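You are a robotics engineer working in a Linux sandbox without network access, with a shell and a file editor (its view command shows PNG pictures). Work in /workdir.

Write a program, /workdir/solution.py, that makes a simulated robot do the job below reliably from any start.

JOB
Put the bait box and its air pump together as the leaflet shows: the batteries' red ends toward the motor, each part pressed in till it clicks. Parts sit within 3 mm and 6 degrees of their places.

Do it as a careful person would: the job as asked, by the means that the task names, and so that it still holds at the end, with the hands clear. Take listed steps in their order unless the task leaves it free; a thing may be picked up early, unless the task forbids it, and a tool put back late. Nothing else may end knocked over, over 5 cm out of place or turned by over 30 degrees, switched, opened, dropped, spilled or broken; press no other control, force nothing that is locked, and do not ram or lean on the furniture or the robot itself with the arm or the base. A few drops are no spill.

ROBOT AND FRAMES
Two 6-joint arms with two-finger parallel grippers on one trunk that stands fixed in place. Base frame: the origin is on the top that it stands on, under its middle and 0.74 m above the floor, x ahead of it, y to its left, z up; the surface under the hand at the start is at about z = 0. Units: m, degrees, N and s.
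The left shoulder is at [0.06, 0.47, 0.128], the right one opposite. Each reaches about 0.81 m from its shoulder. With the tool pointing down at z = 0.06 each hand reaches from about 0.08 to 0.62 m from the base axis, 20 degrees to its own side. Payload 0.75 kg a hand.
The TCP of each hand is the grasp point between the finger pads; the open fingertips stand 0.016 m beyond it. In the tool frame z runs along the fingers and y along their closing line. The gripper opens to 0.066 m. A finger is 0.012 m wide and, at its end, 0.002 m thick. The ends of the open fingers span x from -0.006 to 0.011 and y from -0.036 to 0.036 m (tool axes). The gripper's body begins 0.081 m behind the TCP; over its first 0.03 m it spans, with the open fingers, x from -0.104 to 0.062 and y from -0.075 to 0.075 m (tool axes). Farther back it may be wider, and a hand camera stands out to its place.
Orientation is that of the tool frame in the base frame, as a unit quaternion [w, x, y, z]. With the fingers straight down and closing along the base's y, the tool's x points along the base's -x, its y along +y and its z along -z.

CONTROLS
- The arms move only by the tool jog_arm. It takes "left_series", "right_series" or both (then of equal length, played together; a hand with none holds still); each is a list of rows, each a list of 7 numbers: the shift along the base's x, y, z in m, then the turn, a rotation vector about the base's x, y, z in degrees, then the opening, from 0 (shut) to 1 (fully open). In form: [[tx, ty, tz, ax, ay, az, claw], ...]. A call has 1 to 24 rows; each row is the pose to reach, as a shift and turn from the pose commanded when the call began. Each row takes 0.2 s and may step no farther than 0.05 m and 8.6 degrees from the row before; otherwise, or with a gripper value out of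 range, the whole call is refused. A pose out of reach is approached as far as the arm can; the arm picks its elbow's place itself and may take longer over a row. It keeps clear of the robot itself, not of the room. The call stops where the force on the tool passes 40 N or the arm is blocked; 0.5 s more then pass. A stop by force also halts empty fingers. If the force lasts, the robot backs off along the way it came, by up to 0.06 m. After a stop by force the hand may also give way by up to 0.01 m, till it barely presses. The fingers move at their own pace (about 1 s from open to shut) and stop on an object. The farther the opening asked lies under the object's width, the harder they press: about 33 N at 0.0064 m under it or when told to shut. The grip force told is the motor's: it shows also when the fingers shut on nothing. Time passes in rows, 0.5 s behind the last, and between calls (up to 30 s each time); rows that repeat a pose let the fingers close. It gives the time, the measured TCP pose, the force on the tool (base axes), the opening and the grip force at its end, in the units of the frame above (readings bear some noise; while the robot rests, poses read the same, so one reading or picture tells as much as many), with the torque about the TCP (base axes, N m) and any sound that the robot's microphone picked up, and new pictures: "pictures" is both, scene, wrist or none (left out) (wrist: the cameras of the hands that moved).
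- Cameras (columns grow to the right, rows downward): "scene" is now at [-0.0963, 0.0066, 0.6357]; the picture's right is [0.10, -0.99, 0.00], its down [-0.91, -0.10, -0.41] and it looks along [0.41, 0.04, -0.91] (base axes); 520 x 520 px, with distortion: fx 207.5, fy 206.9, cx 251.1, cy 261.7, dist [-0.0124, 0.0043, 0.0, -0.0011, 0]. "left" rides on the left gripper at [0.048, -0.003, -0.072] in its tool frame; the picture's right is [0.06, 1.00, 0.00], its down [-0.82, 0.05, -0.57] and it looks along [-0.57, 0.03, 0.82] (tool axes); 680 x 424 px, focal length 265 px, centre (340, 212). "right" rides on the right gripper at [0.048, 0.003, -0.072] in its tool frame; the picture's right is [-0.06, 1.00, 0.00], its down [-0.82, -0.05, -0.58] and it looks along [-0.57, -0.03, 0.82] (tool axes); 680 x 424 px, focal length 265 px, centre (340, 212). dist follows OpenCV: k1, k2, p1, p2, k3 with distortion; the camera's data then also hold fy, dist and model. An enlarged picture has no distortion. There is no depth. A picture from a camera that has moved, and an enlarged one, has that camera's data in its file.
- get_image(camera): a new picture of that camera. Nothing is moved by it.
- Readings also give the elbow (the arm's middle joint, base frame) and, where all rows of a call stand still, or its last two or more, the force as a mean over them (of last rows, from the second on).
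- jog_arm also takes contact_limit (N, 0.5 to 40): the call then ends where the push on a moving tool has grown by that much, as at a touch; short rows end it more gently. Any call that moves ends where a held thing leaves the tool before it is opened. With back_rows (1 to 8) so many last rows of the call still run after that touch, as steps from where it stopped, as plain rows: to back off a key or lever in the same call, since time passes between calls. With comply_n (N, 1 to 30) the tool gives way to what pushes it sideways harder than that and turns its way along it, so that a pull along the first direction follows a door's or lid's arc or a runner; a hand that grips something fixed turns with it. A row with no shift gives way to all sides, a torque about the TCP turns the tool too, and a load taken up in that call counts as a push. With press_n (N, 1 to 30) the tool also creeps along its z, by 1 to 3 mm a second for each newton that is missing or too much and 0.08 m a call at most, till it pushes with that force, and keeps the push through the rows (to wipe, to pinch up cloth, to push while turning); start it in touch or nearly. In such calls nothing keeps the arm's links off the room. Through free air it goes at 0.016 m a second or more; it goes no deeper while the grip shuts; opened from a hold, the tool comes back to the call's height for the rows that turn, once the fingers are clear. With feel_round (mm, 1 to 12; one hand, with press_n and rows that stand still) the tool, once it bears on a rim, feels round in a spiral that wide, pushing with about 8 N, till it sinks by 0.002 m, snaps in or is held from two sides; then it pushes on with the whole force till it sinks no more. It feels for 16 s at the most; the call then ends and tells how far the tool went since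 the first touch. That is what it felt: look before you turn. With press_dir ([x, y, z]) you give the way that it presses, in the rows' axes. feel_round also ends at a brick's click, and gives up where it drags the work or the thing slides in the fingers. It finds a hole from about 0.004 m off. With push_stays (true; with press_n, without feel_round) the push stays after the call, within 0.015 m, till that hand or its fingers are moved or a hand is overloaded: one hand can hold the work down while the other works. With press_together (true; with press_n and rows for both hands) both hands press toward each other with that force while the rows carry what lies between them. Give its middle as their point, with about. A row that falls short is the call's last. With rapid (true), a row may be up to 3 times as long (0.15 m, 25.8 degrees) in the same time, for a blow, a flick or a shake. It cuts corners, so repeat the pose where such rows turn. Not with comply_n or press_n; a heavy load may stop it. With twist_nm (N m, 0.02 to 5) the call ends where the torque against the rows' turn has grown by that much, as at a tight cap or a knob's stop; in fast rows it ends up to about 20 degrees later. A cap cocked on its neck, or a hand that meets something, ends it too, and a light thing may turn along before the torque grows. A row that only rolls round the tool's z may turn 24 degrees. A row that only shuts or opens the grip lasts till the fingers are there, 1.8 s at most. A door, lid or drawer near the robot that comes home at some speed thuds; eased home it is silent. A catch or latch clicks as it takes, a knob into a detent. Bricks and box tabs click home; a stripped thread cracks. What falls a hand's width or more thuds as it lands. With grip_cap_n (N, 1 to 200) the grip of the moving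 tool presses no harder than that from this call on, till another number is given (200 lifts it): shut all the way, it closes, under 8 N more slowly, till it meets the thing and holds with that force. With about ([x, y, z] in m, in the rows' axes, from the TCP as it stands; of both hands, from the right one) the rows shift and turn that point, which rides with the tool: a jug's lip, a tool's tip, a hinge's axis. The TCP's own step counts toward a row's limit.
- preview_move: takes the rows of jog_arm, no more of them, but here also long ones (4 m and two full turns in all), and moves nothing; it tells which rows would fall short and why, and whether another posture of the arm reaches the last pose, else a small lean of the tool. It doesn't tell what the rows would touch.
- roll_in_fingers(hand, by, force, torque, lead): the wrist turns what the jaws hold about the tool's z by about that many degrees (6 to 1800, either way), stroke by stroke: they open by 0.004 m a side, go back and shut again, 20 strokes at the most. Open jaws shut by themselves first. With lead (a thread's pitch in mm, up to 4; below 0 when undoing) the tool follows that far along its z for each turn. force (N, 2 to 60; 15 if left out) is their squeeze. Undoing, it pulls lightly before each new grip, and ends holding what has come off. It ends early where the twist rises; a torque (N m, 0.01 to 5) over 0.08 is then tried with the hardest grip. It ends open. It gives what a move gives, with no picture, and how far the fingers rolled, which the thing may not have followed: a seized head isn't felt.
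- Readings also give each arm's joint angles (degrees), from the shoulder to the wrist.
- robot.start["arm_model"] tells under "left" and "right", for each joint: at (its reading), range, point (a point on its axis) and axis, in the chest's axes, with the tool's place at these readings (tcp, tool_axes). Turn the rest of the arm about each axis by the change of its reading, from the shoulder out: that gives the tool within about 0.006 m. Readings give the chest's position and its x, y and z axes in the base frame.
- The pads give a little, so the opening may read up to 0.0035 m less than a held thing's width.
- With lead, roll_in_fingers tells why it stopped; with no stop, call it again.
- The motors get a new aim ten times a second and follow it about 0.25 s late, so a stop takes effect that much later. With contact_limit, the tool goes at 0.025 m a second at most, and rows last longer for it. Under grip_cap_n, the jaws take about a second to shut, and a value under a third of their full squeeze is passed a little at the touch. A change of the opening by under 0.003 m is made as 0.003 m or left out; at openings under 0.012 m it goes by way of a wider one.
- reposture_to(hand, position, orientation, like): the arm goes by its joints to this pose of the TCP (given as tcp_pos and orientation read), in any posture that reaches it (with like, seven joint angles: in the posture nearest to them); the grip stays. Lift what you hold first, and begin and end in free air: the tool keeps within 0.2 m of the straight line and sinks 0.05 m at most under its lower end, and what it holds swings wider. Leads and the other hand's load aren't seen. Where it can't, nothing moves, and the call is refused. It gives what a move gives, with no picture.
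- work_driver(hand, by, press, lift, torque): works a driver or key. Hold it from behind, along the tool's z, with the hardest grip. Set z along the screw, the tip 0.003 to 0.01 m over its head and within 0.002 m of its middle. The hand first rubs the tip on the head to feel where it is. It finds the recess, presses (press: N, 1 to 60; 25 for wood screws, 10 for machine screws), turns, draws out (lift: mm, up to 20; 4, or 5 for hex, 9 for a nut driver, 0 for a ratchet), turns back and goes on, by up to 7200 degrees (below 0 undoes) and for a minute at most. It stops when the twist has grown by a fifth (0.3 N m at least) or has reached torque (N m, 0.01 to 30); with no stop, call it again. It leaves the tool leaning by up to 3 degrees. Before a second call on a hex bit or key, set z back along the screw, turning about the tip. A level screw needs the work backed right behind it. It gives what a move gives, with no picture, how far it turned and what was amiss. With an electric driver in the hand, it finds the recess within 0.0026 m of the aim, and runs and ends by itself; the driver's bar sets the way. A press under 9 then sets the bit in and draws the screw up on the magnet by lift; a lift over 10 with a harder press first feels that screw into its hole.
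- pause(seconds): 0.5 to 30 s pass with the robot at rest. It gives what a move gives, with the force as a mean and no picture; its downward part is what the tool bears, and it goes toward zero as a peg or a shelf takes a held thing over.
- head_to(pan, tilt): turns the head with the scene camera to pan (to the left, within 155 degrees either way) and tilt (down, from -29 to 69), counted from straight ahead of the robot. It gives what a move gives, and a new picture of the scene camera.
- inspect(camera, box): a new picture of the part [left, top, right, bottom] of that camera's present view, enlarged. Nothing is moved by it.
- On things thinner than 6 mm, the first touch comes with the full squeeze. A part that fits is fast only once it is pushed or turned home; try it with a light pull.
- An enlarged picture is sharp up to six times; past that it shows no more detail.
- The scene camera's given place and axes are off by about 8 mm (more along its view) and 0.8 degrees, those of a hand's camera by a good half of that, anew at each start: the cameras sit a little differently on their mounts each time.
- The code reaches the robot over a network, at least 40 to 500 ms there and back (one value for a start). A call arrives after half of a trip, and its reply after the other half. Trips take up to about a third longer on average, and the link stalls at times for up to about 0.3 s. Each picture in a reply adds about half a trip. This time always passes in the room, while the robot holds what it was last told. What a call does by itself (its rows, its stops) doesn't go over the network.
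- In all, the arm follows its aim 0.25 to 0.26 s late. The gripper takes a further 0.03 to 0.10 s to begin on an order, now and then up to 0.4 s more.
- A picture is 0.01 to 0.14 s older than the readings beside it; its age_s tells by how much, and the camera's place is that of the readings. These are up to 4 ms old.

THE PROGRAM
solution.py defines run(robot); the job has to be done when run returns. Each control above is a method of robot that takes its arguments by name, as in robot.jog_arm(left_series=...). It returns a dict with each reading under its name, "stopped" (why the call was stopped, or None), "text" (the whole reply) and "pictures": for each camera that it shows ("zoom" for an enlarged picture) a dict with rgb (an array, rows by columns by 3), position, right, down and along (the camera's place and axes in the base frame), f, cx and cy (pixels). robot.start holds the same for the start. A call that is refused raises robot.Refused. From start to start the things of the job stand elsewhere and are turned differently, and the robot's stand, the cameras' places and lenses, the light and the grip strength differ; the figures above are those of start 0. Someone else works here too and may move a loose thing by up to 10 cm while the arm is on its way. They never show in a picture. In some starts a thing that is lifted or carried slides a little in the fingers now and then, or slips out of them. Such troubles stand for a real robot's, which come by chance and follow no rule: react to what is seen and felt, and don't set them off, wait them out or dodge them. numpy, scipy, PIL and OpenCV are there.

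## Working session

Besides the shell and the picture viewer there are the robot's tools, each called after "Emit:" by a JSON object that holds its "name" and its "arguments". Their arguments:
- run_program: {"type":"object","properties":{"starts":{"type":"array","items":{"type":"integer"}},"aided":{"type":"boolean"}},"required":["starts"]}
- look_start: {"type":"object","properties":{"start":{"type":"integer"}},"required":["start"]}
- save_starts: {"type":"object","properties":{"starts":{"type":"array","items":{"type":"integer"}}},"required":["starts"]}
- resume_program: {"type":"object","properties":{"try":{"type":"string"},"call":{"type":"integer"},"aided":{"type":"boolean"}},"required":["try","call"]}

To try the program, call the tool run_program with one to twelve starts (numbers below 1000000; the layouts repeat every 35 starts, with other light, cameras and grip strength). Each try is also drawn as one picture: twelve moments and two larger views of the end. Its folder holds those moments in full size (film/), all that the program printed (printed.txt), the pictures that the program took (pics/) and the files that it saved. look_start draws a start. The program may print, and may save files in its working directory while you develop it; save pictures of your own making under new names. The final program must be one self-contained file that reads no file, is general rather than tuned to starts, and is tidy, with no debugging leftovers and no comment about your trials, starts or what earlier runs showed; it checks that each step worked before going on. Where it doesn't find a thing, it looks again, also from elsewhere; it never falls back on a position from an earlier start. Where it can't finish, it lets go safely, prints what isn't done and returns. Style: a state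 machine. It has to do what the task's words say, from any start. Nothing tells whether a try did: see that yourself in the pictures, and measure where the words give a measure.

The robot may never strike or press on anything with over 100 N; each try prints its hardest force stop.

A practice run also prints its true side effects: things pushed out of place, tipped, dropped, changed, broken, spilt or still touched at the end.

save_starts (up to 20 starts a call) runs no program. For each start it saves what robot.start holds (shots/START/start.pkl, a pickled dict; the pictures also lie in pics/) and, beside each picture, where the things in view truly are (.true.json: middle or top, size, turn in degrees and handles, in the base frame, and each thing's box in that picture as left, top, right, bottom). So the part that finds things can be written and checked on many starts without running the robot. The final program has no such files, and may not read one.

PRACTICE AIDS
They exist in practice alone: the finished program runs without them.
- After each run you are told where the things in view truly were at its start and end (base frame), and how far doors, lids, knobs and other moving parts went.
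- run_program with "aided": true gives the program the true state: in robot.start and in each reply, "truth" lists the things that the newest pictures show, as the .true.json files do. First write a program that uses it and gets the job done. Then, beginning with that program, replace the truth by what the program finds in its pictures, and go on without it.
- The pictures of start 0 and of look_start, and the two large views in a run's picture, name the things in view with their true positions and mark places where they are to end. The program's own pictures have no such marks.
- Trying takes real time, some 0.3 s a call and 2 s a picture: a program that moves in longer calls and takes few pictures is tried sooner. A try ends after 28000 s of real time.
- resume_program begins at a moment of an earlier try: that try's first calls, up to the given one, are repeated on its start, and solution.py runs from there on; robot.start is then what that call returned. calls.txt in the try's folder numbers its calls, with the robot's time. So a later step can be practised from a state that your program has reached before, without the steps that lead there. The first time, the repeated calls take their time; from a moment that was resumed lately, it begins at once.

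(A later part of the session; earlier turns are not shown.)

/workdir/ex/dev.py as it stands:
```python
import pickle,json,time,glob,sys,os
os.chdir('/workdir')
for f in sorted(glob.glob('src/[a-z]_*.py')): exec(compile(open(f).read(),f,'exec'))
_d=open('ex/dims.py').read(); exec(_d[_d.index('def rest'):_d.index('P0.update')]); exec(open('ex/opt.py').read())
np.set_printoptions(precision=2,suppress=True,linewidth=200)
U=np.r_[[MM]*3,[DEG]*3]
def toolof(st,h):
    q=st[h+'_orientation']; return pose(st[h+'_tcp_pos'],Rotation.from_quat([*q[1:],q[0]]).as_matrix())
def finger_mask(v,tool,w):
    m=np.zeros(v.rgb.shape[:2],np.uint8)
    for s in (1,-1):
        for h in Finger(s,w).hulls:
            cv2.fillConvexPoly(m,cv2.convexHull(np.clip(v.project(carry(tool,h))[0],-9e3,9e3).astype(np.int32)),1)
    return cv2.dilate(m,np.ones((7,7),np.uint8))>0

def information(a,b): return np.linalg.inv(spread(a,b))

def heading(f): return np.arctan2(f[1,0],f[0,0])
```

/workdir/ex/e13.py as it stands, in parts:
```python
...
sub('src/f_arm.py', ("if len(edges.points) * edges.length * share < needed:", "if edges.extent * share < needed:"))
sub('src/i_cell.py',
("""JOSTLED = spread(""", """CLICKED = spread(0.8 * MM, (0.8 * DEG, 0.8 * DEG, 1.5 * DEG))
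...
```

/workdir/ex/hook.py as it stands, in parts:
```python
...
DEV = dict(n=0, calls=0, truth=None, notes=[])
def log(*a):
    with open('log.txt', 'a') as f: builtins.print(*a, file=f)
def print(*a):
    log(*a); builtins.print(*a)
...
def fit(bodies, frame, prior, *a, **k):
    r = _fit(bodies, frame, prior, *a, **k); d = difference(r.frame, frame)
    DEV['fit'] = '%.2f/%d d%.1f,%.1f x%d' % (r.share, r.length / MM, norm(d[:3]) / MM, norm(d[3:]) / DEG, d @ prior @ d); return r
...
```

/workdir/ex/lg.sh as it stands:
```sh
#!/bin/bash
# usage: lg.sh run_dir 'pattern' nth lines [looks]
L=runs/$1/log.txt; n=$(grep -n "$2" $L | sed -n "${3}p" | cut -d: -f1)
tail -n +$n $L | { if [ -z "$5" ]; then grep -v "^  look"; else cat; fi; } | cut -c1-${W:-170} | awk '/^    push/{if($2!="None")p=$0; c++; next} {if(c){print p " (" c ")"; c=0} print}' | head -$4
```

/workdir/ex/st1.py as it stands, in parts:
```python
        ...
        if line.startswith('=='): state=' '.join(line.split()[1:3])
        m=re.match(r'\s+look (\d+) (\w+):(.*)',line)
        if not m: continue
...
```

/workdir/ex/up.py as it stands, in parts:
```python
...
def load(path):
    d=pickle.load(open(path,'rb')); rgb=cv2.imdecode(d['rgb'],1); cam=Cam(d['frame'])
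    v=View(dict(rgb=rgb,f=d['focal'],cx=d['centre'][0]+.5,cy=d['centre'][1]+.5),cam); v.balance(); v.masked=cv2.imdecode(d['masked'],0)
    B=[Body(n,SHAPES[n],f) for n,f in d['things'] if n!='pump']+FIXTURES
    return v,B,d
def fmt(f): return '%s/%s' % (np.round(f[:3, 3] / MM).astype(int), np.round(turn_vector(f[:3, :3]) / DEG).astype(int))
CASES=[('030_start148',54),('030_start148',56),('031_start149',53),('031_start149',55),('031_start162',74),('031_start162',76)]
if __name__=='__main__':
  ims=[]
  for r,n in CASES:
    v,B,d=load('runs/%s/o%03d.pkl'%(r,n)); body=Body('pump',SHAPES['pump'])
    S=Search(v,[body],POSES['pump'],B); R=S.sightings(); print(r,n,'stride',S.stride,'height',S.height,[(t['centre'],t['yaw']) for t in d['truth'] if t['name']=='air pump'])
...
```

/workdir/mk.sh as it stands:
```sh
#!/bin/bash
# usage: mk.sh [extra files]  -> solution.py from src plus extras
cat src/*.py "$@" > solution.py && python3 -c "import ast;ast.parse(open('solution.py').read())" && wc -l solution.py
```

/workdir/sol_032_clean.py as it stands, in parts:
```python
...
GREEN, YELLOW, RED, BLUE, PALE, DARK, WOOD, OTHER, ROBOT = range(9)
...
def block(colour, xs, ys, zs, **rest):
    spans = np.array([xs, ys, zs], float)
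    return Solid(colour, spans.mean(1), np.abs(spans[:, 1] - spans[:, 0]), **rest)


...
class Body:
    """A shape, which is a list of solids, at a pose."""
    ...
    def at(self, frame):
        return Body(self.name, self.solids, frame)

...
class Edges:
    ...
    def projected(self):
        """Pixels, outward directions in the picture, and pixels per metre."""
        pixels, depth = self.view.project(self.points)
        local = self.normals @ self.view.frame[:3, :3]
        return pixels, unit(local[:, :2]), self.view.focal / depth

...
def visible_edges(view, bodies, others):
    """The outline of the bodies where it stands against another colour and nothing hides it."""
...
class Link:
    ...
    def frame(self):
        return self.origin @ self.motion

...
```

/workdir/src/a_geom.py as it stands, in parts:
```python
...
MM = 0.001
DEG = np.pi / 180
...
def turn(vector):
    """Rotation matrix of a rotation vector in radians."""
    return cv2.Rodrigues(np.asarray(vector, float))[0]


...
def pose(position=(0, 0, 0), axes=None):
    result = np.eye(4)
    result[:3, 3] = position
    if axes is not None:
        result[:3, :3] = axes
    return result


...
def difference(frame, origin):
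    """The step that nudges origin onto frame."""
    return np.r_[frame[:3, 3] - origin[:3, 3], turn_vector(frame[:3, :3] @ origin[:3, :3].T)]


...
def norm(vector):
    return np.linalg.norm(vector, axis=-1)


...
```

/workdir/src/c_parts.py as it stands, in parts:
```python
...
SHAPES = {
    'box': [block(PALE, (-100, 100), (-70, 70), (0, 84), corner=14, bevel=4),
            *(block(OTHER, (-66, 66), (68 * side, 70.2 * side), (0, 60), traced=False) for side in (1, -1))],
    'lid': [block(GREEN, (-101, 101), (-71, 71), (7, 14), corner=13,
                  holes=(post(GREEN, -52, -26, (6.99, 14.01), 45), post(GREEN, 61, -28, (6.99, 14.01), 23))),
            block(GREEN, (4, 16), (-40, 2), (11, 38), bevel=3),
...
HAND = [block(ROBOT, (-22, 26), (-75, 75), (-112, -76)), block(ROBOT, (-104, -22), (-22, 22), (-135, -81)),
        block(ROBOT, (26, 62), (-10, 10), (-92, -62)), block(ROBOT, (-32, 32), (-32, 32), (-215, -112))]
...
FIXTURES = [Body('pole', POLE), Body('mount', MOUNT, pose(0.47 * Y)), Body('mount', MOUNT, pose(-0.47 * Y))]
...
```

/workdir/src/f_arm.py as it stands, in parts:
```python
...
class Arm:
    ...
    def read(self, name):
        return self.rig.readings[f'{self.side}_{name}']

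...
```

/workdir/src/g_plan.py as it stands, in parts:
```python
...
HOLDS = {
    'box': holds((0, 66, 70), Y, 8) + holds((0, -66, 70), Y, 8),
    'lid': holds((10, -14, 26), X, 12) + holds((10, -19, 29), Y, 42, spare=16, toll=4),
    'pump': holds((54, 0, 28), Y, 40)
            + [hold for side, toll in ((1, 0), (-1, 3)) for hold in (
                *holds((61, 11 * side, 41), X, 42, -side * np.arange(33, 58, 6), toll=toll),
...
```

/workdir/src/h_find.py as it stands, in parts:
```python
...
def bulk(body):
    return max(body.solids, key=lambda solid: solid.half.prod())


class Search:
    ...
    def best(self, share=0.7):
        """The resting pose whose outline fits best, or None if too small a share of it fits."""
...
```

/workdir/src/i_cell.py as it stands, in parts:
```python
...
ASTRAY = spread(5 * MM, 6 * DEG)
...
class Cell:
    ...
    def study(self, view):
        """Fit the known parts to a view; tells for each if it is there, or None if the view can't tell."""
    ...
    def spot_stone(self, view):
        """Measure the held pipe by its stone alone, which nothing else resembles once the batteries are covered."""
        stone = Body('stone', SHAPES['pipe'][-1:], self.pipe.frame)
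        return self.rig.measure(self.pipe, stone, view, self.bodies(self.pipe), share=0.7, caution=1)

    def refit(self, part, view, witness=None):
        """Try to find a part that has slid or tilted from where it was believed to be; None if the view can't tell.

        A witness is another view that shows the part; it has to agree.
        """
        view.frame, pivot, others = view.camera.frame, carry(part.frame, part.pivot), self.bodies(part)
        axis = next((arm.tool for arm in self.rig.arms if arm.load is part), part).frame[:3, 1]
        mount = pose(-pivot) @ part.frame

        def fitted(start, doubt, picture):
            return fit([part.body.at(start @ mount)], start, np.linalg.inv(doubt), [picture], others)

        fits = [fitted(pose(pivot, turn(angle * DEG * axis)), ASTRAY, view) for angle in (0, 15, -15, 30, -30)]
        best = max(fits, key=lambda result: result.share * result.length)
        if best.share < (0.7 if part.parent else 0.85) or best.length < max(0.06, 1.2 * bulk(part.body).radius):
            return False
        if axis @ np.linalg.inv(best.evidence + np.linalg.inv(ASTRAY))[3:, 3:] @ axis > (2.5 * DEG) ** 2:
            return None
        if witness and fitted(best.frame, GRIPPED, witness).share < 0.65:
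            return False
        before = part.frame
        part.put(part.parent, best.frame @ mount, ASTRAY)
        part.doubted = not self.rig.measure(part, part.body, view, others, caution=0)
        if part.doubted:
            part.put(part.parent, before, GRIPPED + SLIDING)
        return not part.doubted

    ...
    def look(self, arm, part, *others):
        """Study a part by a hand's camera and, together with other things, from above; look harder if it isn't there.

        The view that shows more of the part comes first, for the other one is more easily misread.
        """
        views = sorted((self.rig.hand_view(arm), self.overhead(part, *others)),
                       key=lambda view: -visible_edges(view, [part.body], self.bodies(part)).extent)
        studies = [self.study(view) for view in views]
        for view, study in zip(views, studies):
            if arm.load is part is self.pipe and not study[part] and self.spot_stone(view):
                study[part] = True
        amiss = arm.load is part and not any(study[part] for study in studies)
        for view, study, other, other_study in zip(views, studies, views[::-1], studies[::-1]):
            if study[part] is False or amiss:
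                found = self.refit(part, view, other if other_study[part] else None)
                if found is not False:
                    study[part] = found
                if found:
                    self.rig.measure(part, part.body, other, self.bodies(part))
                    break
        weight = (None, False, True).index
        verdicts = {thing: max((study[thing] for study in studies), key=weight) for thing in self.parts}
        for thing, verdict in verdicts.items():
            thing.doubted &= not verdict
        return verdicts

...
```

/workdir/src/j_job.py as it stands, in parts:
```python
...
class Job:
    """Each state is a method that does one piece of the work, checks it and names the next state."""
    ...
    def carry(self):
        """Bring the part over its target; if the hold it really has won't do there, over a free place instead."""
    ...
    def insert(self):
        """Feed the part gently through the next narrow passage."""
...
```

```bash
cd /workdir; grep -n "def bulk" -A5 src/*.py; cat > ex/pp.py <<'EOF'
exec(open('/workdir/ex/up.py').read().split('CASES=')[0])
import re
def load2(path):
    v,B,d=load(path)
    things={}
    B=[Body(n,SHAPES[n],f) for n,f in d['things']]
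    return v,B,d
def sig(run,n,part):
    v,B,d=load2('runs/%s/o%03d.pkl'%(run,n))
    if d['cam']=='scene':
        v.robot=[]
        for side,(f,w) in d['tools'].items():
            width=w/MM/2
            pieces = ((-8, 12), 7, (-4, 16)), ((-18, 18), 16, (-30, -4)), ((-28, 30), 27, (-76, -30))
            fingers = [block(ROBOT, xs, (s * width, s * (width + t)), zs) for s in (1, -1) for xs, t, zs in pieces]
            v.robot.append(Body('hand', [*HAND, *fingers, block(ROBOT, (-112, -55), (-26, 26), (-138, -81))], f))
    body=[b for b in B if b.name==part][0]; others=[b for b in B if b is not body]+FIXTURES
    tool=min((f for f,w in d['tools'].values()),key=lambda f:norm(f[:3,3]-body.frame[:3,3]))
    pivot=carry(body.frame,HOLDS[part][0].frame[:3,3]); mount=pose(-pivot)@body.frame; axis=tool[:3,1]
    fits=[fit([body.at(pose(pivot,turn(a*DEG*axis))@mount)],pose(pivot,turn(a*DEG*axis)),np.linalg.inv(ASTRAY),[v],others) for a in (0,15,-15,30,-30)]
    b=max(fits,key=lambda r:r.share*r.length)
    s=np.sqrt(axis@np.linalg.inv(b.evidence+np.linalg.inv(ASTRAY))[3:,3:]@axis)/DEG
    dd=difference(b.frame,pose(pivot))
    print(run,n,d['cam'],'share %.2f len %d sigma %.1f'%(b.share,b.length/MM,s),'turn about axis %.1f, other %.1f'%(axis@dd[3:]/DEG,norm(np.cross(axis,dd[3:]))/DEG))
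if __name__=='__main__':
  for run in sys.argv[1:]:
    L=open('runs/%s/log.txt'%run).read(); L=L[L.index('== TAKE pipe'):]; L=L[L.index('== CARRY pipe')-600:L.index('== CHECK pipe') if '== CHECK pipe' in L else L.index('== SET_DOWN')]
    for n in re.findall(r'look (\d+) ',L)[:12]: sig(run,int(n),'pipe')
EOF
python3 ex/pp.py 036_start185 036_start186 036_start189 036_start187 036_start183 036_start181
```

```text
src/h_find.py:10:def bulk(body):
src/h_find.py-11-    return max(body.solids, key=lambda solid: solid.half.prod())
src/h_find.py-12-
src/h_find.py-13-
src/h_find.py-14-class Search:
src/h_find.py-15-    """Looks for a group of bodies in a view by sliding drawings of it over the patches of its main colour.
036_start185 135 right share 1.00 len 216 sigma 3.1 turn about axis 5.0, other 0.6
036_start185 136 scene share 1.00 len 202 sigma 4.0 turn about axis -0.2, other 0.4
036_start185 137 scene share 1.00 len 202 sigma 3.9 turn about axis -0.3, other 0.5
036_start185 138 right share 0.98 len 212 sigma 2.7 turn about axis -0.6, other 0.8
036_start185 139 scene share 0.89 len 220 sigma 0.5 turn about axis -0.0, other 0.4
036_start185 140 right share 0.88 len 140 sigma 1.1 turn about axis 9.7, other 4.1
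036_start185 141 right share 0.74 len 136 sigma 1.1 turn about axis 10.9, other 3.0
036_start185 142 scene share 1.00 len 32 sigma 2.4 turn about axis 1.8, other 1.0
036_start185 143 right share 0.75 len 108 sigma 1.2 turn about axis -1.0, other 3.7
036_start185 144 scene share 1.00 len 30 sigma 2.4 turn about axis -7.2, other 4.8
036_start185 145 right share 0.86 len 96 sigma 1.3 turn about axis -0.2, other 0.2
036_start185 146 scene share 0.85 len 88 sigma 1.8 turn about axis -7.4, other 4.9
036_start189 115 scene share 1.00 len 203 sigma 1.7 turn about axis -3.1, other 3.2
036_start189 116 right share 1.00 len 180 sigma 1.3 turn about axis 0.3, other 3.3
036_start189 117 scene share 0.97 len 181 sigma 1.2 turn about axis -0.3, other 0.4
036_start189 118 right share 1.00 len 148 sigma 1.6 turn about axis 0.7, other 5.0
036_start189 119 scene share 0.94 len 309 sigma 0.3 turn about axis 0.0, other 0.1
036_start189 120 right share 1.00 len 24 sigma 4.2 turn about axis 0.2, other 1.1
036_start189 121 scene share 0.89 len 258 sigma 0.5 turn about axis -0.5, other 1.6
036_start189 122 right share 1.00 len 64 sigma 2.9 turn about axis 0.6, other 0.2
036_start189 123 scene share 0.90 len 259 sigma 0.5 turn about axis -0.1, other 0.1
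036_start189 124 right share 1.00 len 58 sigma 3.1 turn about axis 0.9, other 0.1
036_start189 125 scene share 0.93 len 195 sigma 1.6 turn about axis -1.2, other 2.7
036_start189 126 right share 1.00 len 61 sigma 3.4 turn about axis 0.2, other 0.1
036_start187 131 scene share 0.69 len 241 sigma 0.8 turn about axis 0.9, other 1.2
036_start187 132 right share 1.00 len 172 sigma 3.7 turn about axis 13.5, other 1.5
036_start187 133 scene share 0.78 len 268 sigma 0.6 turn about axis -0.4, other 0.4
036_start187 134 right share 1.00 len 176 sigma 3.2 turn about axis 10.3, other 2.6
036_start187 135 scene share 0.85 len 356 sigma 0.3 turn about axis -0.0, other 0.0
036_start187 136 right share 1.00 len 87 sigma 3.8 turn about axis 6.6, other 0.6
036_start187 137 scene share 0.89 len 306 sigma 0.1 turn about axis -0.0, other 0.1
036_start187 138 right share 1.00 len 88 sigma 4.1 turn about axis 1.9, other 0.2
036_start187 139 scene share 0.90 len 331 sigma 0.1 turn about axis 0.0, other 0.1
036_start187 140 right share 1.00 len 88 sigma 4.1 turn about axis 2.4, other 1.4
036_start187 141 scene share 0.90 len 318 sigma 0.1 turn about axis 0.0, other 0.2
036_start187 142 right share 0.82 len 108 sigma 1.1 turn about axis -6.2, other 4.9
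```

```bash
cd /workdir; cat > /tmp/q.py <<'EOF'
exec(open('/workdir/ex/pp.py').read().split("if __name__")[0])
ims=[]
for run,n in (('036_start185',138),('036_start185',140),('036_start185',141),('036_start187',142),('031_start160',None),('031_start162',None)):
    if n is None:
        L=open('runs/%s/log.txt'%run).read(); L=L[L.index('== CARRY pipe'):]; n=int(re.findall(r'look (\d+) right',L)[0])
    v,B,d=load2('runs/%s/o%03d.pkl'%(run,n)); body=[b for b in B if b.name=='pipe'][0]
    im=v.rgb.copy(); im=np.clip((im/255.)**0.6*255,0,255).astype(np.uint8)[100:424,270:400]
    im=cv2.resize(im,None,fx=2.5,fy=2.5,interpolation=cv2.INTER_CUBIC)
    e=visible_edges(v,[body],[b for b in B if b is not body]); pix=e.projected()[0]
    for p in pix: cv2.circle(im,tuple(np.rint((p+0.5-(270,100))*2.5-0.5).astype(int)),1,(255,0,255),-1)
    ims.append(im)
cv2.imwrite('v/a.png',np.hstack(ims)[...,::-1])
EOF
python3 /tmp/q.py
```

```text
(no output)
```

View /workdir/v/a.png

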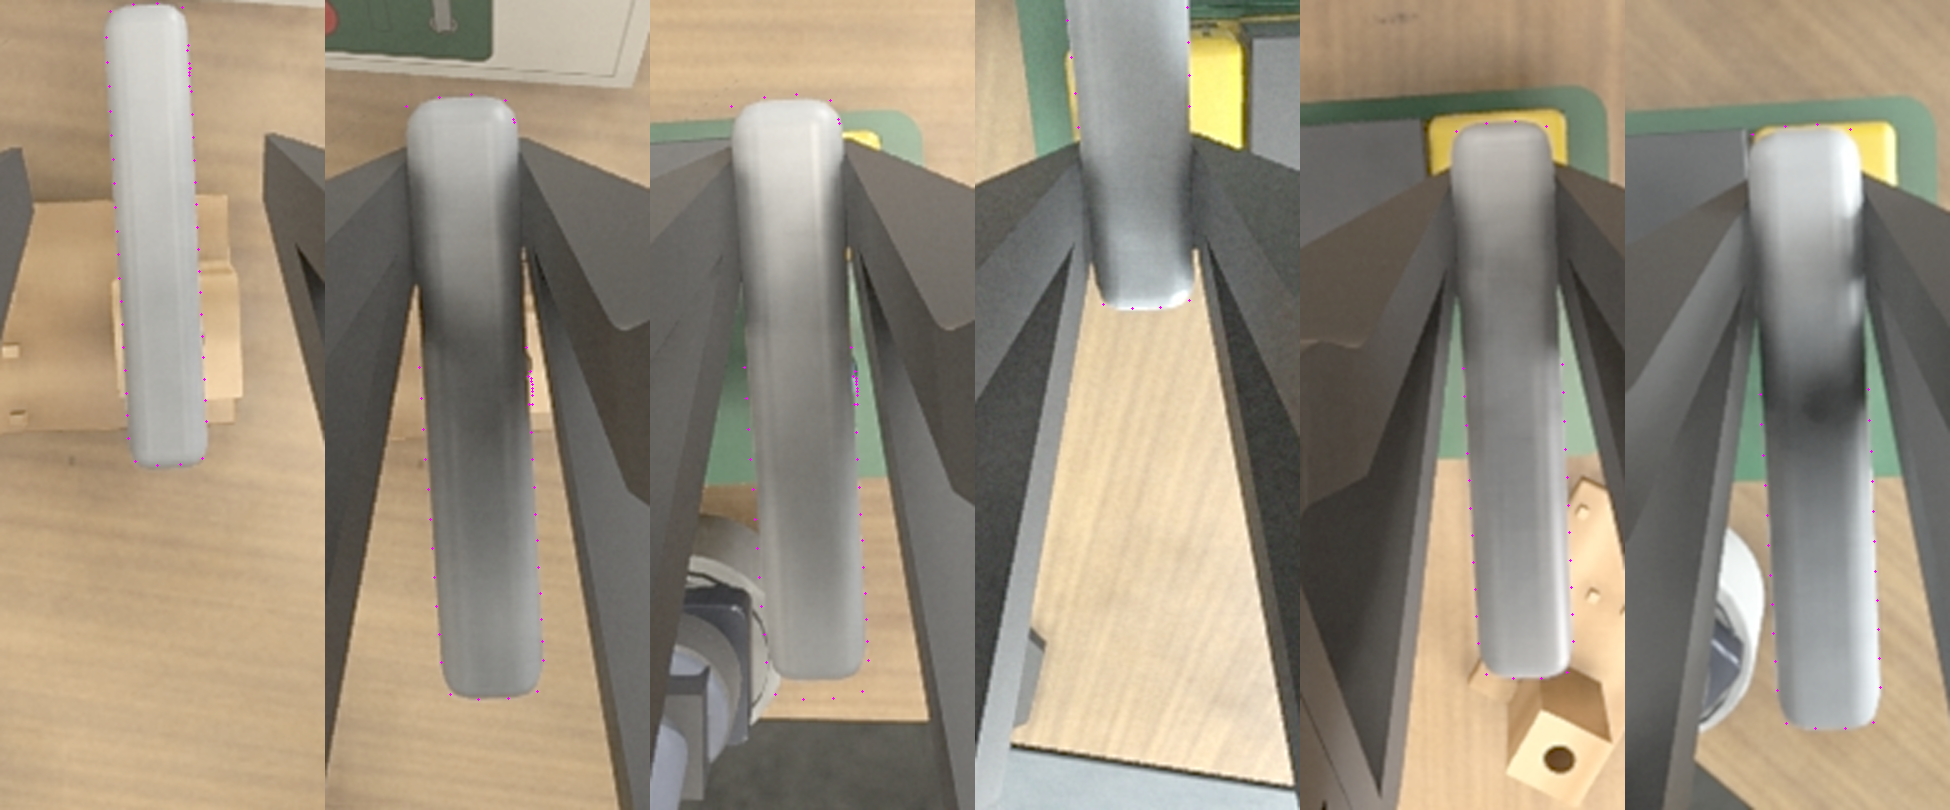

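```bash
cd /workdir; grep -A1 "refit pipe True" runs/0[23]*/log.txt | grep look | cut -c1-150
cat > /tmp/p.py <<'EOF'
import sys; sys.path.insert(0,'ex'); from sub import *
sub('src/i_cell.py',
("""        if best.share < (0.7 if part.parent else 0.85) or best.length < max(0.06, 1.2 * bulk(part.body).radius):
            return False
""","""        # The pipe's bar alone says too little of its tilt.
        enough = 0.15 if part is self.pipe else max(0.06, 1.2 * bulk(part.body).radius)
        if best.share < (0.7 if part.parent else 0.85) or best.length < enough:
            return False
"""),
("""        for view, study in zip(views, studies):
            if arm.load is part is self.pipe and not study[part] and self.spot_stone(view):
                study[part] = True
""","""        unclear = [view for view, study in zip(views, studies) if not study[part]]
        if arm.load is part is self.pipe and any(map(self.spot_stone, unclear)):
            studies = [{**study, part: True} for study in studies]
"""),
)
EOF
python3 /tmp/p.py
cat > ex/force3.py <<'EOF'

# forced: the pipe's blind holds, and a belief that is off by a slip of some degrees after the lift
for _k, _hold in enumerate(HOLDS['pipe'][:14]): _hold.toll = 0 if _k in (6, 11, 10, 7) else 4
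_carry = Job.carry
def carry_(self):
    if self.part is self.cell.pipe and not DEV.get('slipped'):
        DEV['slipped'] = True
        angle = np.random.default_rng(int(abs(self.part.frame[0, 3]) * 1e6)).choice([-9, -6, 6, 9]) * DEG
        p = self.part; p.place = p.place @ pose(p.pivot, turn(angle * X)) @ pose(-p.pivot)
        log('  FAKE SLIP', angle / DEG); DEV['story'].append('FAKE%+d' % round(angle / DEG))
    return _carry(self)
Job.carry = carry_
EOF
./mk.sh ex/hook.py ex/force3.py
```

```text
runs/021_start48/log.txt-  look 187 right: pipe 0.96/192 d1.4,0.2 x0
runs/022_start36/log.txt-  look 130 right: pipe 0.71/69 d2.4,1.2 x0
runs/022_start36/log.txt-  look 165 left: AGAIN; pipe 0.86/100 d15.9,5.1 x0
runs/022_start38/log.txt-  look 162 scene: pipe 0.76/104 d5.0,2.2 x0
runs/022_start38/log.txt-  look 177 scene: pipe 0.76/100 d5.0,2.2 x0
runs/022_start38/log.txt-  look 192 scene: pipe 0.76/104 d4.9,2.2 x0
runs/022_start38/log.txt-  look 207 scene: pipe 0.77/96 d5.7,2.5 x0
runs/022_start38/log.txt-  look 222 scene: pipe 0.78/100 d4.9,2.2 x0
runs/022_start38/log.txt-  look 237 scene: pipe 0.76/100 d5.0,2.2 x0
runs/022_start38/log.txt-  look 252 scene: pipe 0.76/100 d4.9,2.2 x0
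runs/022_start38/log.txt-  look 267 scene: pipe 0.77/96 d5.6,2.4 x0
runs/022_start47/log.txt-  look 135 right: pipe 0.92/176 d5.0,2.1 x0
runs/022_start48/log.txt-  look 217 scene: pipe 0.76/52 d6.9,2.7 x0
runs/022_start48/log.txt-  look 236 scene: pipe 0.71/68 d1.6,1.0 x0
runs/022_start48/log.txt-  look 321 scene: pipe 0.84/84 d2.6,1.5 x0
runs/022_start48/log.txt-  look 340 scene: pipe 0.83/76 d5.4,2.2 x0
runs/023_start71/log.txt-  look 145 scene: pipe 0.89/90 d1.2,0.6 x0
runs/023_start71/log.txt-  look 178 left: pipe 0.80/128 d2.5,1.2 x0
runs/030_start156/log.txt-  look 168 scene: pipe 0.73/203 d1.9,1.8 x0
runs/030_start156/log.txt-  look 173 scene: pipe 0.74/181 d0.7,0.4 x0
runs/030_start156/log.txt-  look 305 right: pipe 0.84/136 d0.2,0.1 x0
runs/030_start156/log.txt-  look 310 scene: pipe 0.98/241 d4.7,0.2 x0
runs/036_start184/log.txt-  look 124 scene: pipe 0.92/294 d3.2,0.3 x0
runs/036_start185/log.txt-  look 154 scene: pipe 0.78/90 d2.7,1.3 x0
2334 solution.py
```

Emit:
{"name": "run_program", "arguments": {"starts": [185,186,189,190,195,197,176,175], "aided": true}}

```text
start 185: the program ran to its end; ended at 800 s after 584 calls; force stops 0; side effects: none; picture: runs/037_start185/film.png
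truly, at the start (base frame, m): bait box middle [0.175, -0.002, 0.043], turned -86.0 degrees; bait box lid middle [0.396, 0.105, 0.019], turned 78.0 degrees; air pump middle [0.123, -0.225, 0.02], turned 54.0 degrees; battery middle [0.373, -0.325, 0.013], turned -98.0 degrees; battery middle [0.404, -0.242, 0.013], turned 159.0 degrees; battery cover middle [0.513, 0.267, 0.017], turned 175.0 degrees; air pipe middle [0.468, -0.168, 0.077], turned -80.0 degrees; hatch plug middle [0.401, 0.404, 0.015], turned 164.0 degrees; parts stand middle [0.424, -0.125, 0.025], turned -80.0 degrees
truly, at the end (base frame, m): bait box middle [0.173, -0.008, 0.043], turned -87.0 degrees; bait box lid middle [0.173, -0.008, 0.097], turned -87.0 degrees; air pump middle [0.211, -0.006, 0.12], turned -86.0 degrees; battery cover middle [0.209, 0.016, 0.119], turned 94.0 degrees; air pipe middle [0.181, -0.069, 0.094], turned -86.0 degrees; hatch plug middle [0.144, 0.042, 0.1], turned 107.0 degrees; parts stand middle [0.425, -0.127, 0.025], turned -79.0 degrees
All parts are clicked in.
search | lid(l0) | pump(r19) refit-x2 search refit-x2 | pump(r21) set_down | pump(r1) press | battery(r1) | battery(r7) | cover(l0) catch18 | pipe(r6) FAKE-9 | plug(l50) finish calls 584

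start 186: the program ran to its end; ended at 1029 s after 702 calls; force stops 0; side effects: none; picture: runs/037_start186/film.png
truly, at the start (base frame, m): bait box middle [0.203, 0.109, 0.043], turned -18.0 degrees; bait box lid middle [0.477, 0.46, 0.019], turned 153.0 degrees; air pump middle [0.174, -0.336, 0.02], turned 142.0 degrees; battery middle [0.134, -0.063, 0.013], turned -78.0 degrees; battery middle [0.315, -0.082, 0.013], turned -157.0 degrees; battery cover middle [0.421, 0.174, 0.017], turned 41.0 degrees; air pipe middle [0.393, -0.296, 0.077], turned -112.0 degrees; hatch plug middle [0.357, 0.286, 0.015], turned -121.0 degrees; parts stand middle [0.38, -0.236, 0.025], turned -112.0 degrees; bait box leaflet middle [0.632, 0.069, 0.133], turned -86.0 degrees
truly, at the end (base frame, m): bait box middle [0.202, 0.104, 0.043], turned -19.0 degrees; bait box lid middle [0.202, 0.104, 0.097], turned -19.0 degrees; air pump middle [0.215, 0.14, 0.12], turned -19.0 degrees; battery cover middle [0.194, 0.148, 0.119], turned -19.0 degrees; air pipe middle [0.262, 0.089, 0.094], turned -19.0 degrees; hatch plug middle [0.145, 0.097, 0.1], turned -81.0 degrees; parts stand middle [0.38, -0.237, 0.025], turned -112.0 degrees
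All parts are clicked in.
| lid(l0) | pump(r18) set_down | pump(l0) press | battery(l0) | battery(r0) !the right arm stopped in row 5 (right hand): the held thing left the t! recover search refit-x2 | battery(l2) | cover(l0) | pipe(r11) FAKE+9 !the right arm would fall short! recover !the right arm would fall short! recover !the right arm would fall short! recover !the right arm would fall short! recover !the right arm would fall short! recover set_down search refit-x26 | pipe(r82) set_down | pipe(l58) | pipe(r11) refit-x2 | plug(l30) finish calls 702

start 189: the program ran to its end; ended at 574 s after 567 calls; force stops 0; side effects: none; picture: runs/037_start189/film.png
truly, at the start (base frame, m): bait box middle [0.197, 0.097, 0.043], turned 160.0 degrees; bait box lid middle [0.269, 0.344, 0.019], turned -12.0 degrees; air pump middle [0.32, -0.35, 0.02], turned 47.0 degrees; battery middle [0.415, -0.225, 0.013], turned 65.0 degrees; battery middle [0.406, 0.026, 0.013], turned -89.0 degrees; battery cover middle [0.504, 0.321, 0.017], turned 173.0 degrees; air pipe middle [0.324, -0.172, 0.077], turned -64.0 degrees; hatch plug middle [0.408, 0.143, 0.015], turned 74.0 degrees; parts stand middle [0.27, -0.143, 0.025], turned -63.0 degrees; bait box leaflet middle [0.655, 0.02, 0.133], turned -89.0 degrees
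truly, at the end (base frame, m): bait box middle [0.193, 0.094, 0.043], turned 160.0 degrees; bait box lid middle [0.193, 0.094, 0.097], turned -20.0 degrees; air pump middle [0.206, 0.13, 0.12], turned -19.0 degrees; battery cover middle [0.185, 0.138, 0.119], turned 161.0 degrees; air pipe middle [0.252, 0.078, 0.094], turned -19.0 degrees; hatch plug middle [0.135, 0.087, 0.1], turned 144.0 degrees; parts stand middle [0.271, -0.142, 0.025], turned -62.0 degrees
All parts are clicked in.
| lid(l0) | pump(r25) set_down | pump(l21) press | battery(l5) | battery(r5) set_down | battery(l0) | cover(l1) | pipe(r11) FAKE-6 | plug(l20) finish calls 567

start 190: the program ran to its end; ended at 839 s after 604 calls; force stops 0; side effects: none; picture: runs/037_start190/film.png
truly, at the start (base frame, m): bait box middle [0.296, 0.001, 0.043], turned -90.0 degrees; bait box lid middle [0.306, 0.269, 0.019], turned -167.0 degrees; air pump middle [0.111, -0.232, 0.02], turned -93.0 degrees; battery middle [0.556, -0.247, 0.013], turned 127.0 degrees; battery middle [0.123, -0.046, 0.013], turned -150.0 degrees; battery cover middle [0.417, 0.472, 0.017], turned 140.0 degrees; air pipe middle [0.353, -0.244, 0.077], turned -76.0 degrees; hatch plug middle [0.485, -0.123, 0.015], turned 35.0 degrees; parts stand middle [0.307, -0.204, 0.025], turned -76.0 degrees
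truly, at the end (base frame, m): bait box middle [0.294, -0.001, 0.043], turned -89.0 degrees; bait box lid middle [0.294, -0.001, 0.097], turned -89.0 degrees; air pump middle [0.332, 0.0, 0.12], turned -88.0 degrees; battery cover middle [0.331, 0.022, 0.119], turned -88.0 degrees; air pipe middle [0.3, -0.061, 0.094], turned -89.0 degrees; hatch plug middle [0.267, 0.051, 0.1], turned 67.0 degrees; parts stand middle [0.307, -0.204, 0.025], turned -76.0 degrees
All parts are clicked in.
| lid(l2) | pump(r15) !the right arm would fall short! recover | pump(r24) set_down | pump(r18) !the right arm stopped in row 11 (right hand): the held thing left the ! recover search | pump(r2) | battery(r2) !the right arm stopped in row 5 (right hand): the held thing left the t! recover search | battery(l4) | battery(r18) set_down refit+ | battery(r2) | cover(l5) catch19 | pipe(r6) FAKE-6 | plug(r44) finish calls 604

start 195: the program ran to its end; ended at 595 s after 557 calls; force stops 0; side effects: none; picture: runs/037_start195/film.png
truly, at the start (base frame, m): bait box middle [0.249, 0.003, 0.043], turned -178.0 degrees; bait box lid middle [0.069, 0.232, 0.019], turned 104.0 degrees; air pump middle [0.217, -0.327, 0.02], turned -1.0 degrees; battery middle [0.084, -0.012, 0.013], turned -112.0 degrees; battery middle [0.252, -0.434, 0.013], turned -156.0 degrees; battery cover middle [0.278, 0.163, 0.017], turned 68.0 degrees; air pipe middle [0.366, -0.257, 0.077], turned -117.0 degrees; hatch plug middle [0.426, 0.073, 0.015], turned -157.0 degrees; parts stand middle [0.357, -0.196, 0.025], turned -117.0 degrees
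truly, at the end (base frame, m): bait box middle [0.247, 0.008, 0.043], turned -178.0 degrees; bait box lid middle [0.247, 0.008, 0.097], turned 2.0 degrees; air pump middle [0.246, 0.046, 0.12], turned 2.0 degrees; battery cover middle [0.224, 0.045, 0.119], turned 2.0 degrees; air pipe middle [0.308, 0.014, 0.094], turned 2.0 degrees; hatch plug middle [0.195, -0.02, 0.1], turned -155.0 degrees; parts stand middle [0.357, -0.197, 0.025], turned -116.0 degrees
All parts are clicked in.
| lid(l4) | pump(r24) refit-x2 !the pump has moved! recover search refit-x6 | pump(r25) set_down | pump(l21) | battery(r5) | battery(l15) !the left arm would fall short! recover | battery(r15) set_down refit+ | battery(l8) | cover(l0) | pipe(r6) FAKE-9 | plug(l4) finish calls 557

start 197: the program ran to its end; ended at 591 s after 487 calls; force stops 0; side effects: none; picture: runs/037_start197/film.png
truly, at the start (base frame, m): bait box middle [0.247, 0.1, 0.043], turned 169.0 degrees; bait box lid middle [0.25, 0.326, 0.019], turned -61.0 degrees; air pump middle [0.125, -0.159, 0.02], turned 84.0 degrees; battery middle [0.23, -0.082, 0.013], turned 145.0 degrees; battery middle [0.313, -0.036, 0.013], turned 17.0 degrees; battery cover middle [0.449, 0.355, 0.017], turned -132.0 degrees; air pipe middle [0.399, -0.306, 0.077], turned -116.0 degrees; hatch plug middle [0.413, 0.12, 0.015], turned 23.0 degrees; parts stand middle [0.389, -0.246, 0.025], turned -116.0 degrees; bait box leaflet middle [0.584, 0.007, 0.133], turned -90.0 degrees
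truly, at the end (base frame, m): bait box middle [0.147, 0.097, 0.043], turned -46.0 degrees; bait box lid middle [0.147, 0.097, 0.097], turned -46.0 degrees; air pump middle [0.175, 0.123, 0.12], turned -45.0 degrees; battery cover middle [0.159, 0.139, 0.119], turned -46.0 degrees; air pipe middle [0.193, 0.056, 0.094], turned -46.0 degrees; hatch plug middle [0.092, 0.116, 0.1], turned 3.0 degrees; parts stand middle [0.39, -0.245, 0.025], turned -116.0 degrees
All parts are clicked in.
| box(l0) set_down | lid(l0) | pump(r25) set_down | pump(l21) | battery(l5) | battery(l3) | cover(l1) | pipe(r6) FAKE+6 | plug(l40) finish calls 487

start 176: the program ran to its end; ended at 707 s after 651 calls; force stops 0; side effects: none; picture: runs/037_start176/film.png
truly, at the start (base frame, m): bait box middle [0.268, 0.05, 0.043], turned 169.0 degrees; bait box lid middle [0.134, 0.281, 0.019], turned 13.0 degrees; air pump middle [0.106, -0.173, 0.02], turned 136.0 degrees; battery middle [0.266, -0.082, 0.013], turned -34.0 degrees; battery middle [0.336, -0.116, 0.013], turned -77.0 degrees; battery cover middle [0.354, 0.352, 0.017], turned 32.0 degrees; air pipe middle [0.316, -0.302, 0.077], turned -75.0 degrees; hatch plug middle [0.093, -0.019, 0.015], turned 103.0 degrees; bait box leaflet middle [0.532, 0.021, 0.133], turned -88.0 degrees; parts stand middle [0.269, -0.263, 0.025], turned -75.0 degrees
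truly, at the end (base frame, m): bait box middle [0.265, 0.054, 0.043], turned 169.0 degrees; bait box lid middle [0.265, 0.054, 0.097], turned -11.0 degrees; air pump middle [0.273, 0.092, 0.12], turned -11.0 degrees; battery cover middle [0.251, 0.096, 0.119], turned -11.0 degrees; air pipe middle [0.326, 0.047, 0.094], turned -11.0 degrees; hatch plug middle [0.209, 0.039, 0.1], turned -29.0 degrees; parts stand middle [0.27, -0.265, 0.025], turned -73.0 degrees
All parts are clicked in.
| lid(l0) !the left arm stopped in row 5 (left hand): the held thing left the too! recover search refit-x2 | lid(l4) | pump(l21) !the left arm stopped in row 5 (left hand): the held thing left the too! recover search | pump(r3) set_down | pump(l1) refit-x2 !the left arm stopped in row 1 (left hand): the held thing left the too! recover search refit-x2 | pump(l0) press | battery(r0) set_down | battery(l2) catch20 | battery(r17) set_down refit+ | battery(l4) | cover(l0) | pipe(r11) FAKE-9 | plug(l30) finish calls 651

start 175: the program ran to its end; ended at 609 s after 551 calls; force stops 0; side effects: none; picture: runs/037_start175/film.png
truly, at the start (base frame, m): bait box middle [0.191, 0.009, 0.043], turned -178.0 degrees; bait box lid middle [0.264, 0.24, 0.019], turned -22.0 degrees; air pump middle [0.132, -0.223, 0.02], turned 55.0 degrees; battery middle [0.365, 0.028, 0.013], turned 72.0 degrees; battery middle [0.313, -0.292, 0.013], turned 130.0 degrees; battery cover middle [0.503, 0.295, 0.017], turned -48.0 degrees; air pipe middle [0.464, -0.286, 0.077], turned -91.0 degrees; hatch plug middle [0.448, -0.051, 0.015], turned 121.0 degrees; parts stand middle [0.43, -0.235, 0.025], turned -91.0 degrees
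truly, at the end (base frame, m): bait box middle [0.191, 0.006, 0.043], turned -179.0 degrees; bait box lid middle [0.191, 0.006, 0.097], turned 1.0 degrees; air pump middle [0.191, 0.044, 0.12], turned 1.0 degrees; battery cover middle [0.169, 0.043, 0.119], turned 1.0 degrees; air pipe middle [0.252, 0.012, 0.094], turned 1.0 degrees; hatch plug middle [0.14, -0.021, 0.1], turned -178.0 degrees; parts stand middle [0.429, -0.235, 0.025], turned -91.0 degrees
All parts are clicked in.
| lid(l4) | pump(r25) set_down | pump(l17) press | battery(l3) | battery(r1) | cover(l1) refit- | pipe(r6) FAKE+6 catch10 | plug(r44) finish calls 551
```

```bash
cd /workdir; W=200 ex/lg.sh 037_start186 'TAKE pipe' 1 60 looks | cut -c1-190; for s in 185 189 190 195 197 176 175; do echo $s; W=200 ex/lg.sh 037_start$s 'FAKE' 1 14 looks | grep -E "misfit|ston|FAKE" | cut -c1-200 | head -5; done
```

```text
== TAKE pipe right call 398 t 580 
  hold 11 from [ 365 -284    8]/[  -2    3 -113] to [258  62  24]/[  0   0 -18] seat
  look 122 right: pipe 0.98/204 d1.0,0.3 x1
  look 123 scene: pipe 0.98/196 d2.3,0.3 x3
  look 124 right: pipe 1.00/173 d1.9,0.2 x6
  look 125 scene: pipe 1.00/179 d1.5,0.2 x1
  settle 2 [-10.5   3.5  10.3  -0.   -0.1  -0.4] -> [ 0.1 -0.6 -0.8 -0.1  0.1  0.2]
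  settle 2 [-11.6   4.3  14.7  -0.1   0.1   0.2] -> [ 0.3  0.9 -1.3 -0.   0.2  0. ]
  look 126 scene: AGAIN; pipe 0.84/280 d5.3,2.0 x0
  look 127 right: 
  FAKE SLIP 9.0
== CARRY pipe right call 415 t 606 
  TROUBLE the right arm would fall short
== RECOVER pipe right call 416 t 606 
== CARRY pipe right call 417 t 609 
  TROUBLE the right arm would fall short
== RECOVER pipe right call 418 t 609 
== CARRY pipe right call 419 t 611 
  TROUBLE the right arm would fall short
== RECOVER pipe right call 420 t 611 
== CARRY pipe right call 421 t 613 
  TROUBLE the right arm would fall short
== RECOVER pipe right call 422 t 613 
== CARRY pipe right call 423 t 615 
  TROUBLE the right arm would fall short
== RECOVER pipe right call 424 t 615 
== SET_DOWN pipe right call 424 t 615 
    push 6 [ 2.9 -2.9 35.6  0.1 -0.1 -0.4] [7.2, 2.6, 6.9] 0.0131 (23)
  call 448 t643 {} stopped: None {'heard': 'thud'} F [3.8, 3.5, -0.6] w 0.0259
  TRUTH bait box [204 109  43] y-18 t0; bait box lid [204 109  97] y-18 t0; air pump [216 145 120] y-18 t0; battery [221 143 115] y-18 t6; battery [169 160 115] y-17 t108; battery cover [195
== CHOOSE pipe right call 450 t 646 
== SEARCH pipe right call 450 t 646 
  locate pipe False 0.1s
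  look 128 right: 
  refit pipe False [0. 0. 0. 0. 0. 0.]
  look 129 right: 
  refit pipe False [0. 0. 0. 0. 0. 0.]
  look 130 right: 
  locate pipe False 0.1s
  look 131 right: 
  look 132 scene: box 0.96/284 d1.7,0.0 x0; lid 0.99/600 d1.1,0.0 x0; pump 1.00/120 d0.2,0.0 x0; cove 0.92/352 d3.7,0.4 x2; plug 0.98/184 d0.7,0.0 x0
  look 133 scene: box 1.00/172 d1.2,0.0 x0; lid 1.00/288 d0.6,0.0 x0; pump 1.00/120 d0.1,0.0 x0; cove 0.91/348 d3.1,0.2 x1; plug 0.98/228 d0.7,0.0 x0
  look 134 scene: 
  locate pipe False 0.1s
  look 135 scene: 
  refit pipe False [0. 0. 0. 0. 0. 0.]
  look 136 scene: 
  refit pipe False [0. 0. 0. 0. 0. 0.]
  look 137 scene: 
  locate pipe False 0.1s
  look 138 scene: 
  locate pipe False 0.1s
  look 139 scene: 
  refit pipe False [0. 0. 0. 0. 0. 0.]
  look 140 scene: 
  refit pipe False [0. 0. 0. 0. 0. 0.]
  look 141 scene: 
  locate pipe False 0.1s
  look 142 scene: 
  locate pipe False 0.9s
185
  FAKE SLIP -9.0
  misfit [-1.6  0.2 96.3] [13.3  0.   0.4] in hand [ 0.2  2.5  1.1 -4.6  0.4 -0. ] w 0.0129
  look 148 right: ston 1.00/44 d4.8,2.1 x1; lid 1.00/252 d0.2,0.0 x0; cove 1.00/196 d0.3,0.1 x0; pipe 0.68/84 d0.1,0.0 x0
  misfit [ 0.2  0.4 83.2] [ 0.1 -0.  -0.3] in hand [ 0.2  2.5  0.7 -4.9  0.4  0. ] w 0.0129
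189
  FAKE SLIP -6.0
  misfit [-3.1  2.4 91.4] [ 5.5  0.1 -0.1] in hand [-0.2  0.3 -0.1 -1.2  1.2 -0.1] w 0.0128
  misfit [ 0.2 -0.7 82.3] [ 0.1  0.  -0.1] in hand [-0.1  0.7 -0.3 -1.4  1.4 -0.1] w 0.0128
190
  FAKE SLIP -6.0
  misfit [-3.6 -0.1 95.5] [ 5.5 -0.7 -0.3] in hand [-0.   1.2 -0.2  0.3  0.9 -0.3] w 0.0129
  misfit [ 0.   0.4 85.4] [ 1.7  0.9 -0.1] in hand [-0.1  1.6 -1.  -1.5  0.  -0.2] w 0.0129
195
  FAKE SLIP -9.0
  misfit [ 1.7  1.9 88.5] [5.4 0.8 0.7] in hand [ 0.1  0.7  0.5 -0.3  0.9 -0.1] w 0.0128
  misfit [-0.8 -0.2 83.2] [ 0.2  0.1 -0. ] in hand [ 0.   0.6  0.3 -0.2  0.8 -0. ] w 0.0128
197
  FAKE SLIP 6.0
  misfit [-2.3  2.1 90.6] [-8.   0.  -0.5] in hand [-0.2  1.  -1.2 -1.  -0.1 -0. ] w 0.0129
  misfit [ 0.2 -0.6 83. ] [-0.1 -0.4 -0.1] in hand [-0.2  0.9 -1.2 -0.8 -0.1 -0. ] w 0.0129
176
  FAKE SLIP -9.0
  misfit [ 2.2  1.9 85.8] [ 7.4 -0.1 -0.3] in hand [ 0.1  0.1 -1.4 -0.5  1.9  0.5] w 0.0129
  look 175 scene: ston 0.88/83 d0.9,0.3 x0; box 0.96/285 d1.4,0.0 x0; lid 0.99/653 d1.4,0.0 x0; pump 1.00/122 d0.1,0.0 x0; cove 1.00/374 d0.9,0.1 x0; pipe 0.91/106 d1.0,0.1 x1
  misfit [ 0.   0.4 82.7] [ 0.1  0.1 -0.1] in hand [ 0.2  0.1 -1.3 -0.5  1.8  0.4] w 0.0129
175
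  FAKE SLIP 6.0
  misfit [ 2.9 -0.8 94. ] [-6.7  1.  -0.1] in hand [-0.2  0.6 -1.  -0.1  0.6  0.1] w 0.0129
  misfit [ 0.5  0.4 81.8] [-0.3 -0.  -0.1] in hand [-0.2  0.7 -0.7 -0.1  0.6  0.1] w 0.0129
```

View /workdir/runs/037_start186/film.png

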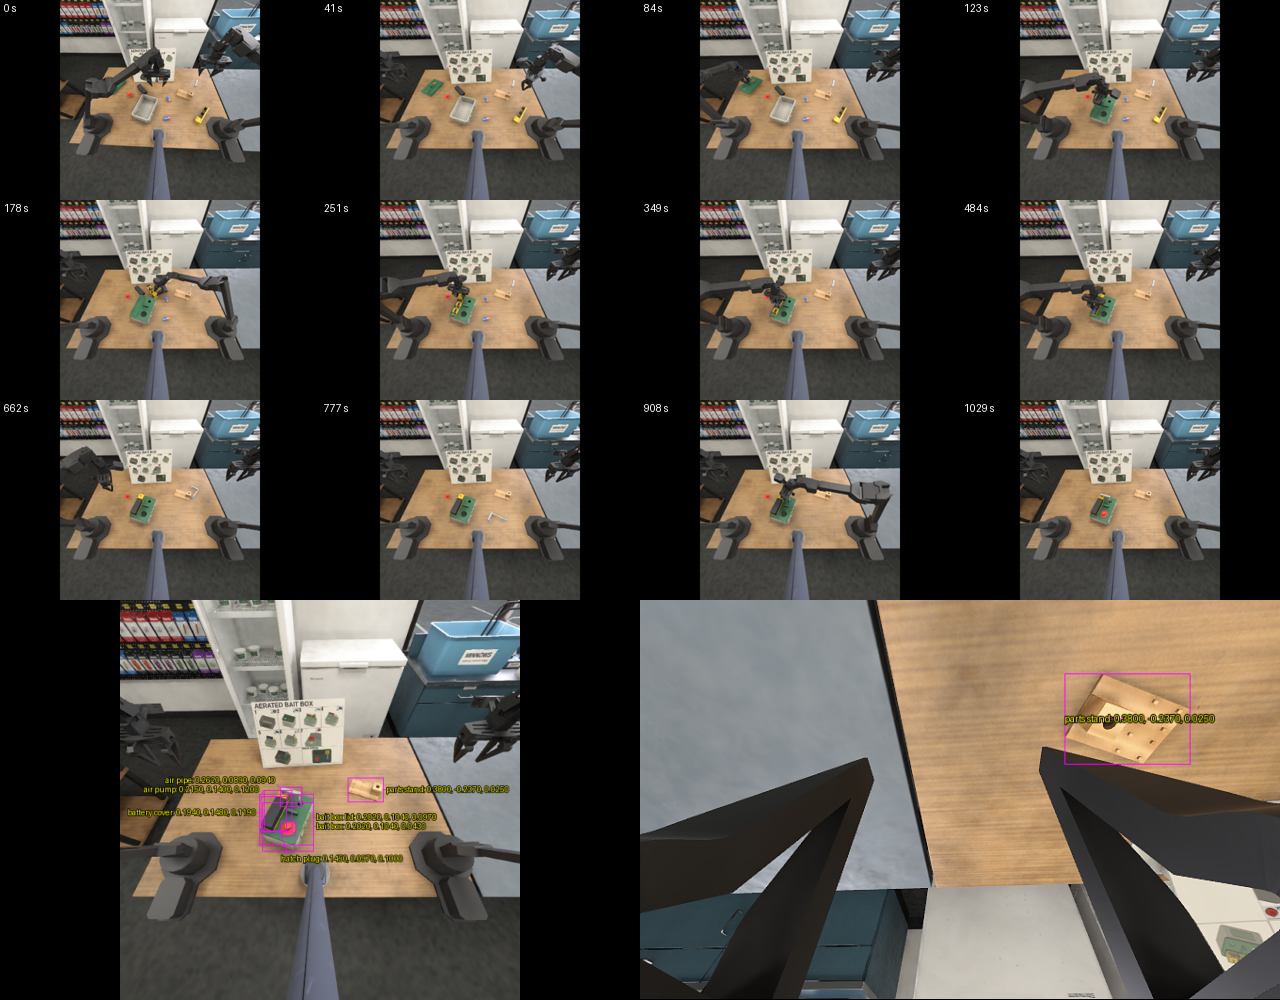

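```bash
cd /workdir; cp -r src src_bak_037; ./mk.sh ex/hook.py
```

```text
2322 solution.py
```

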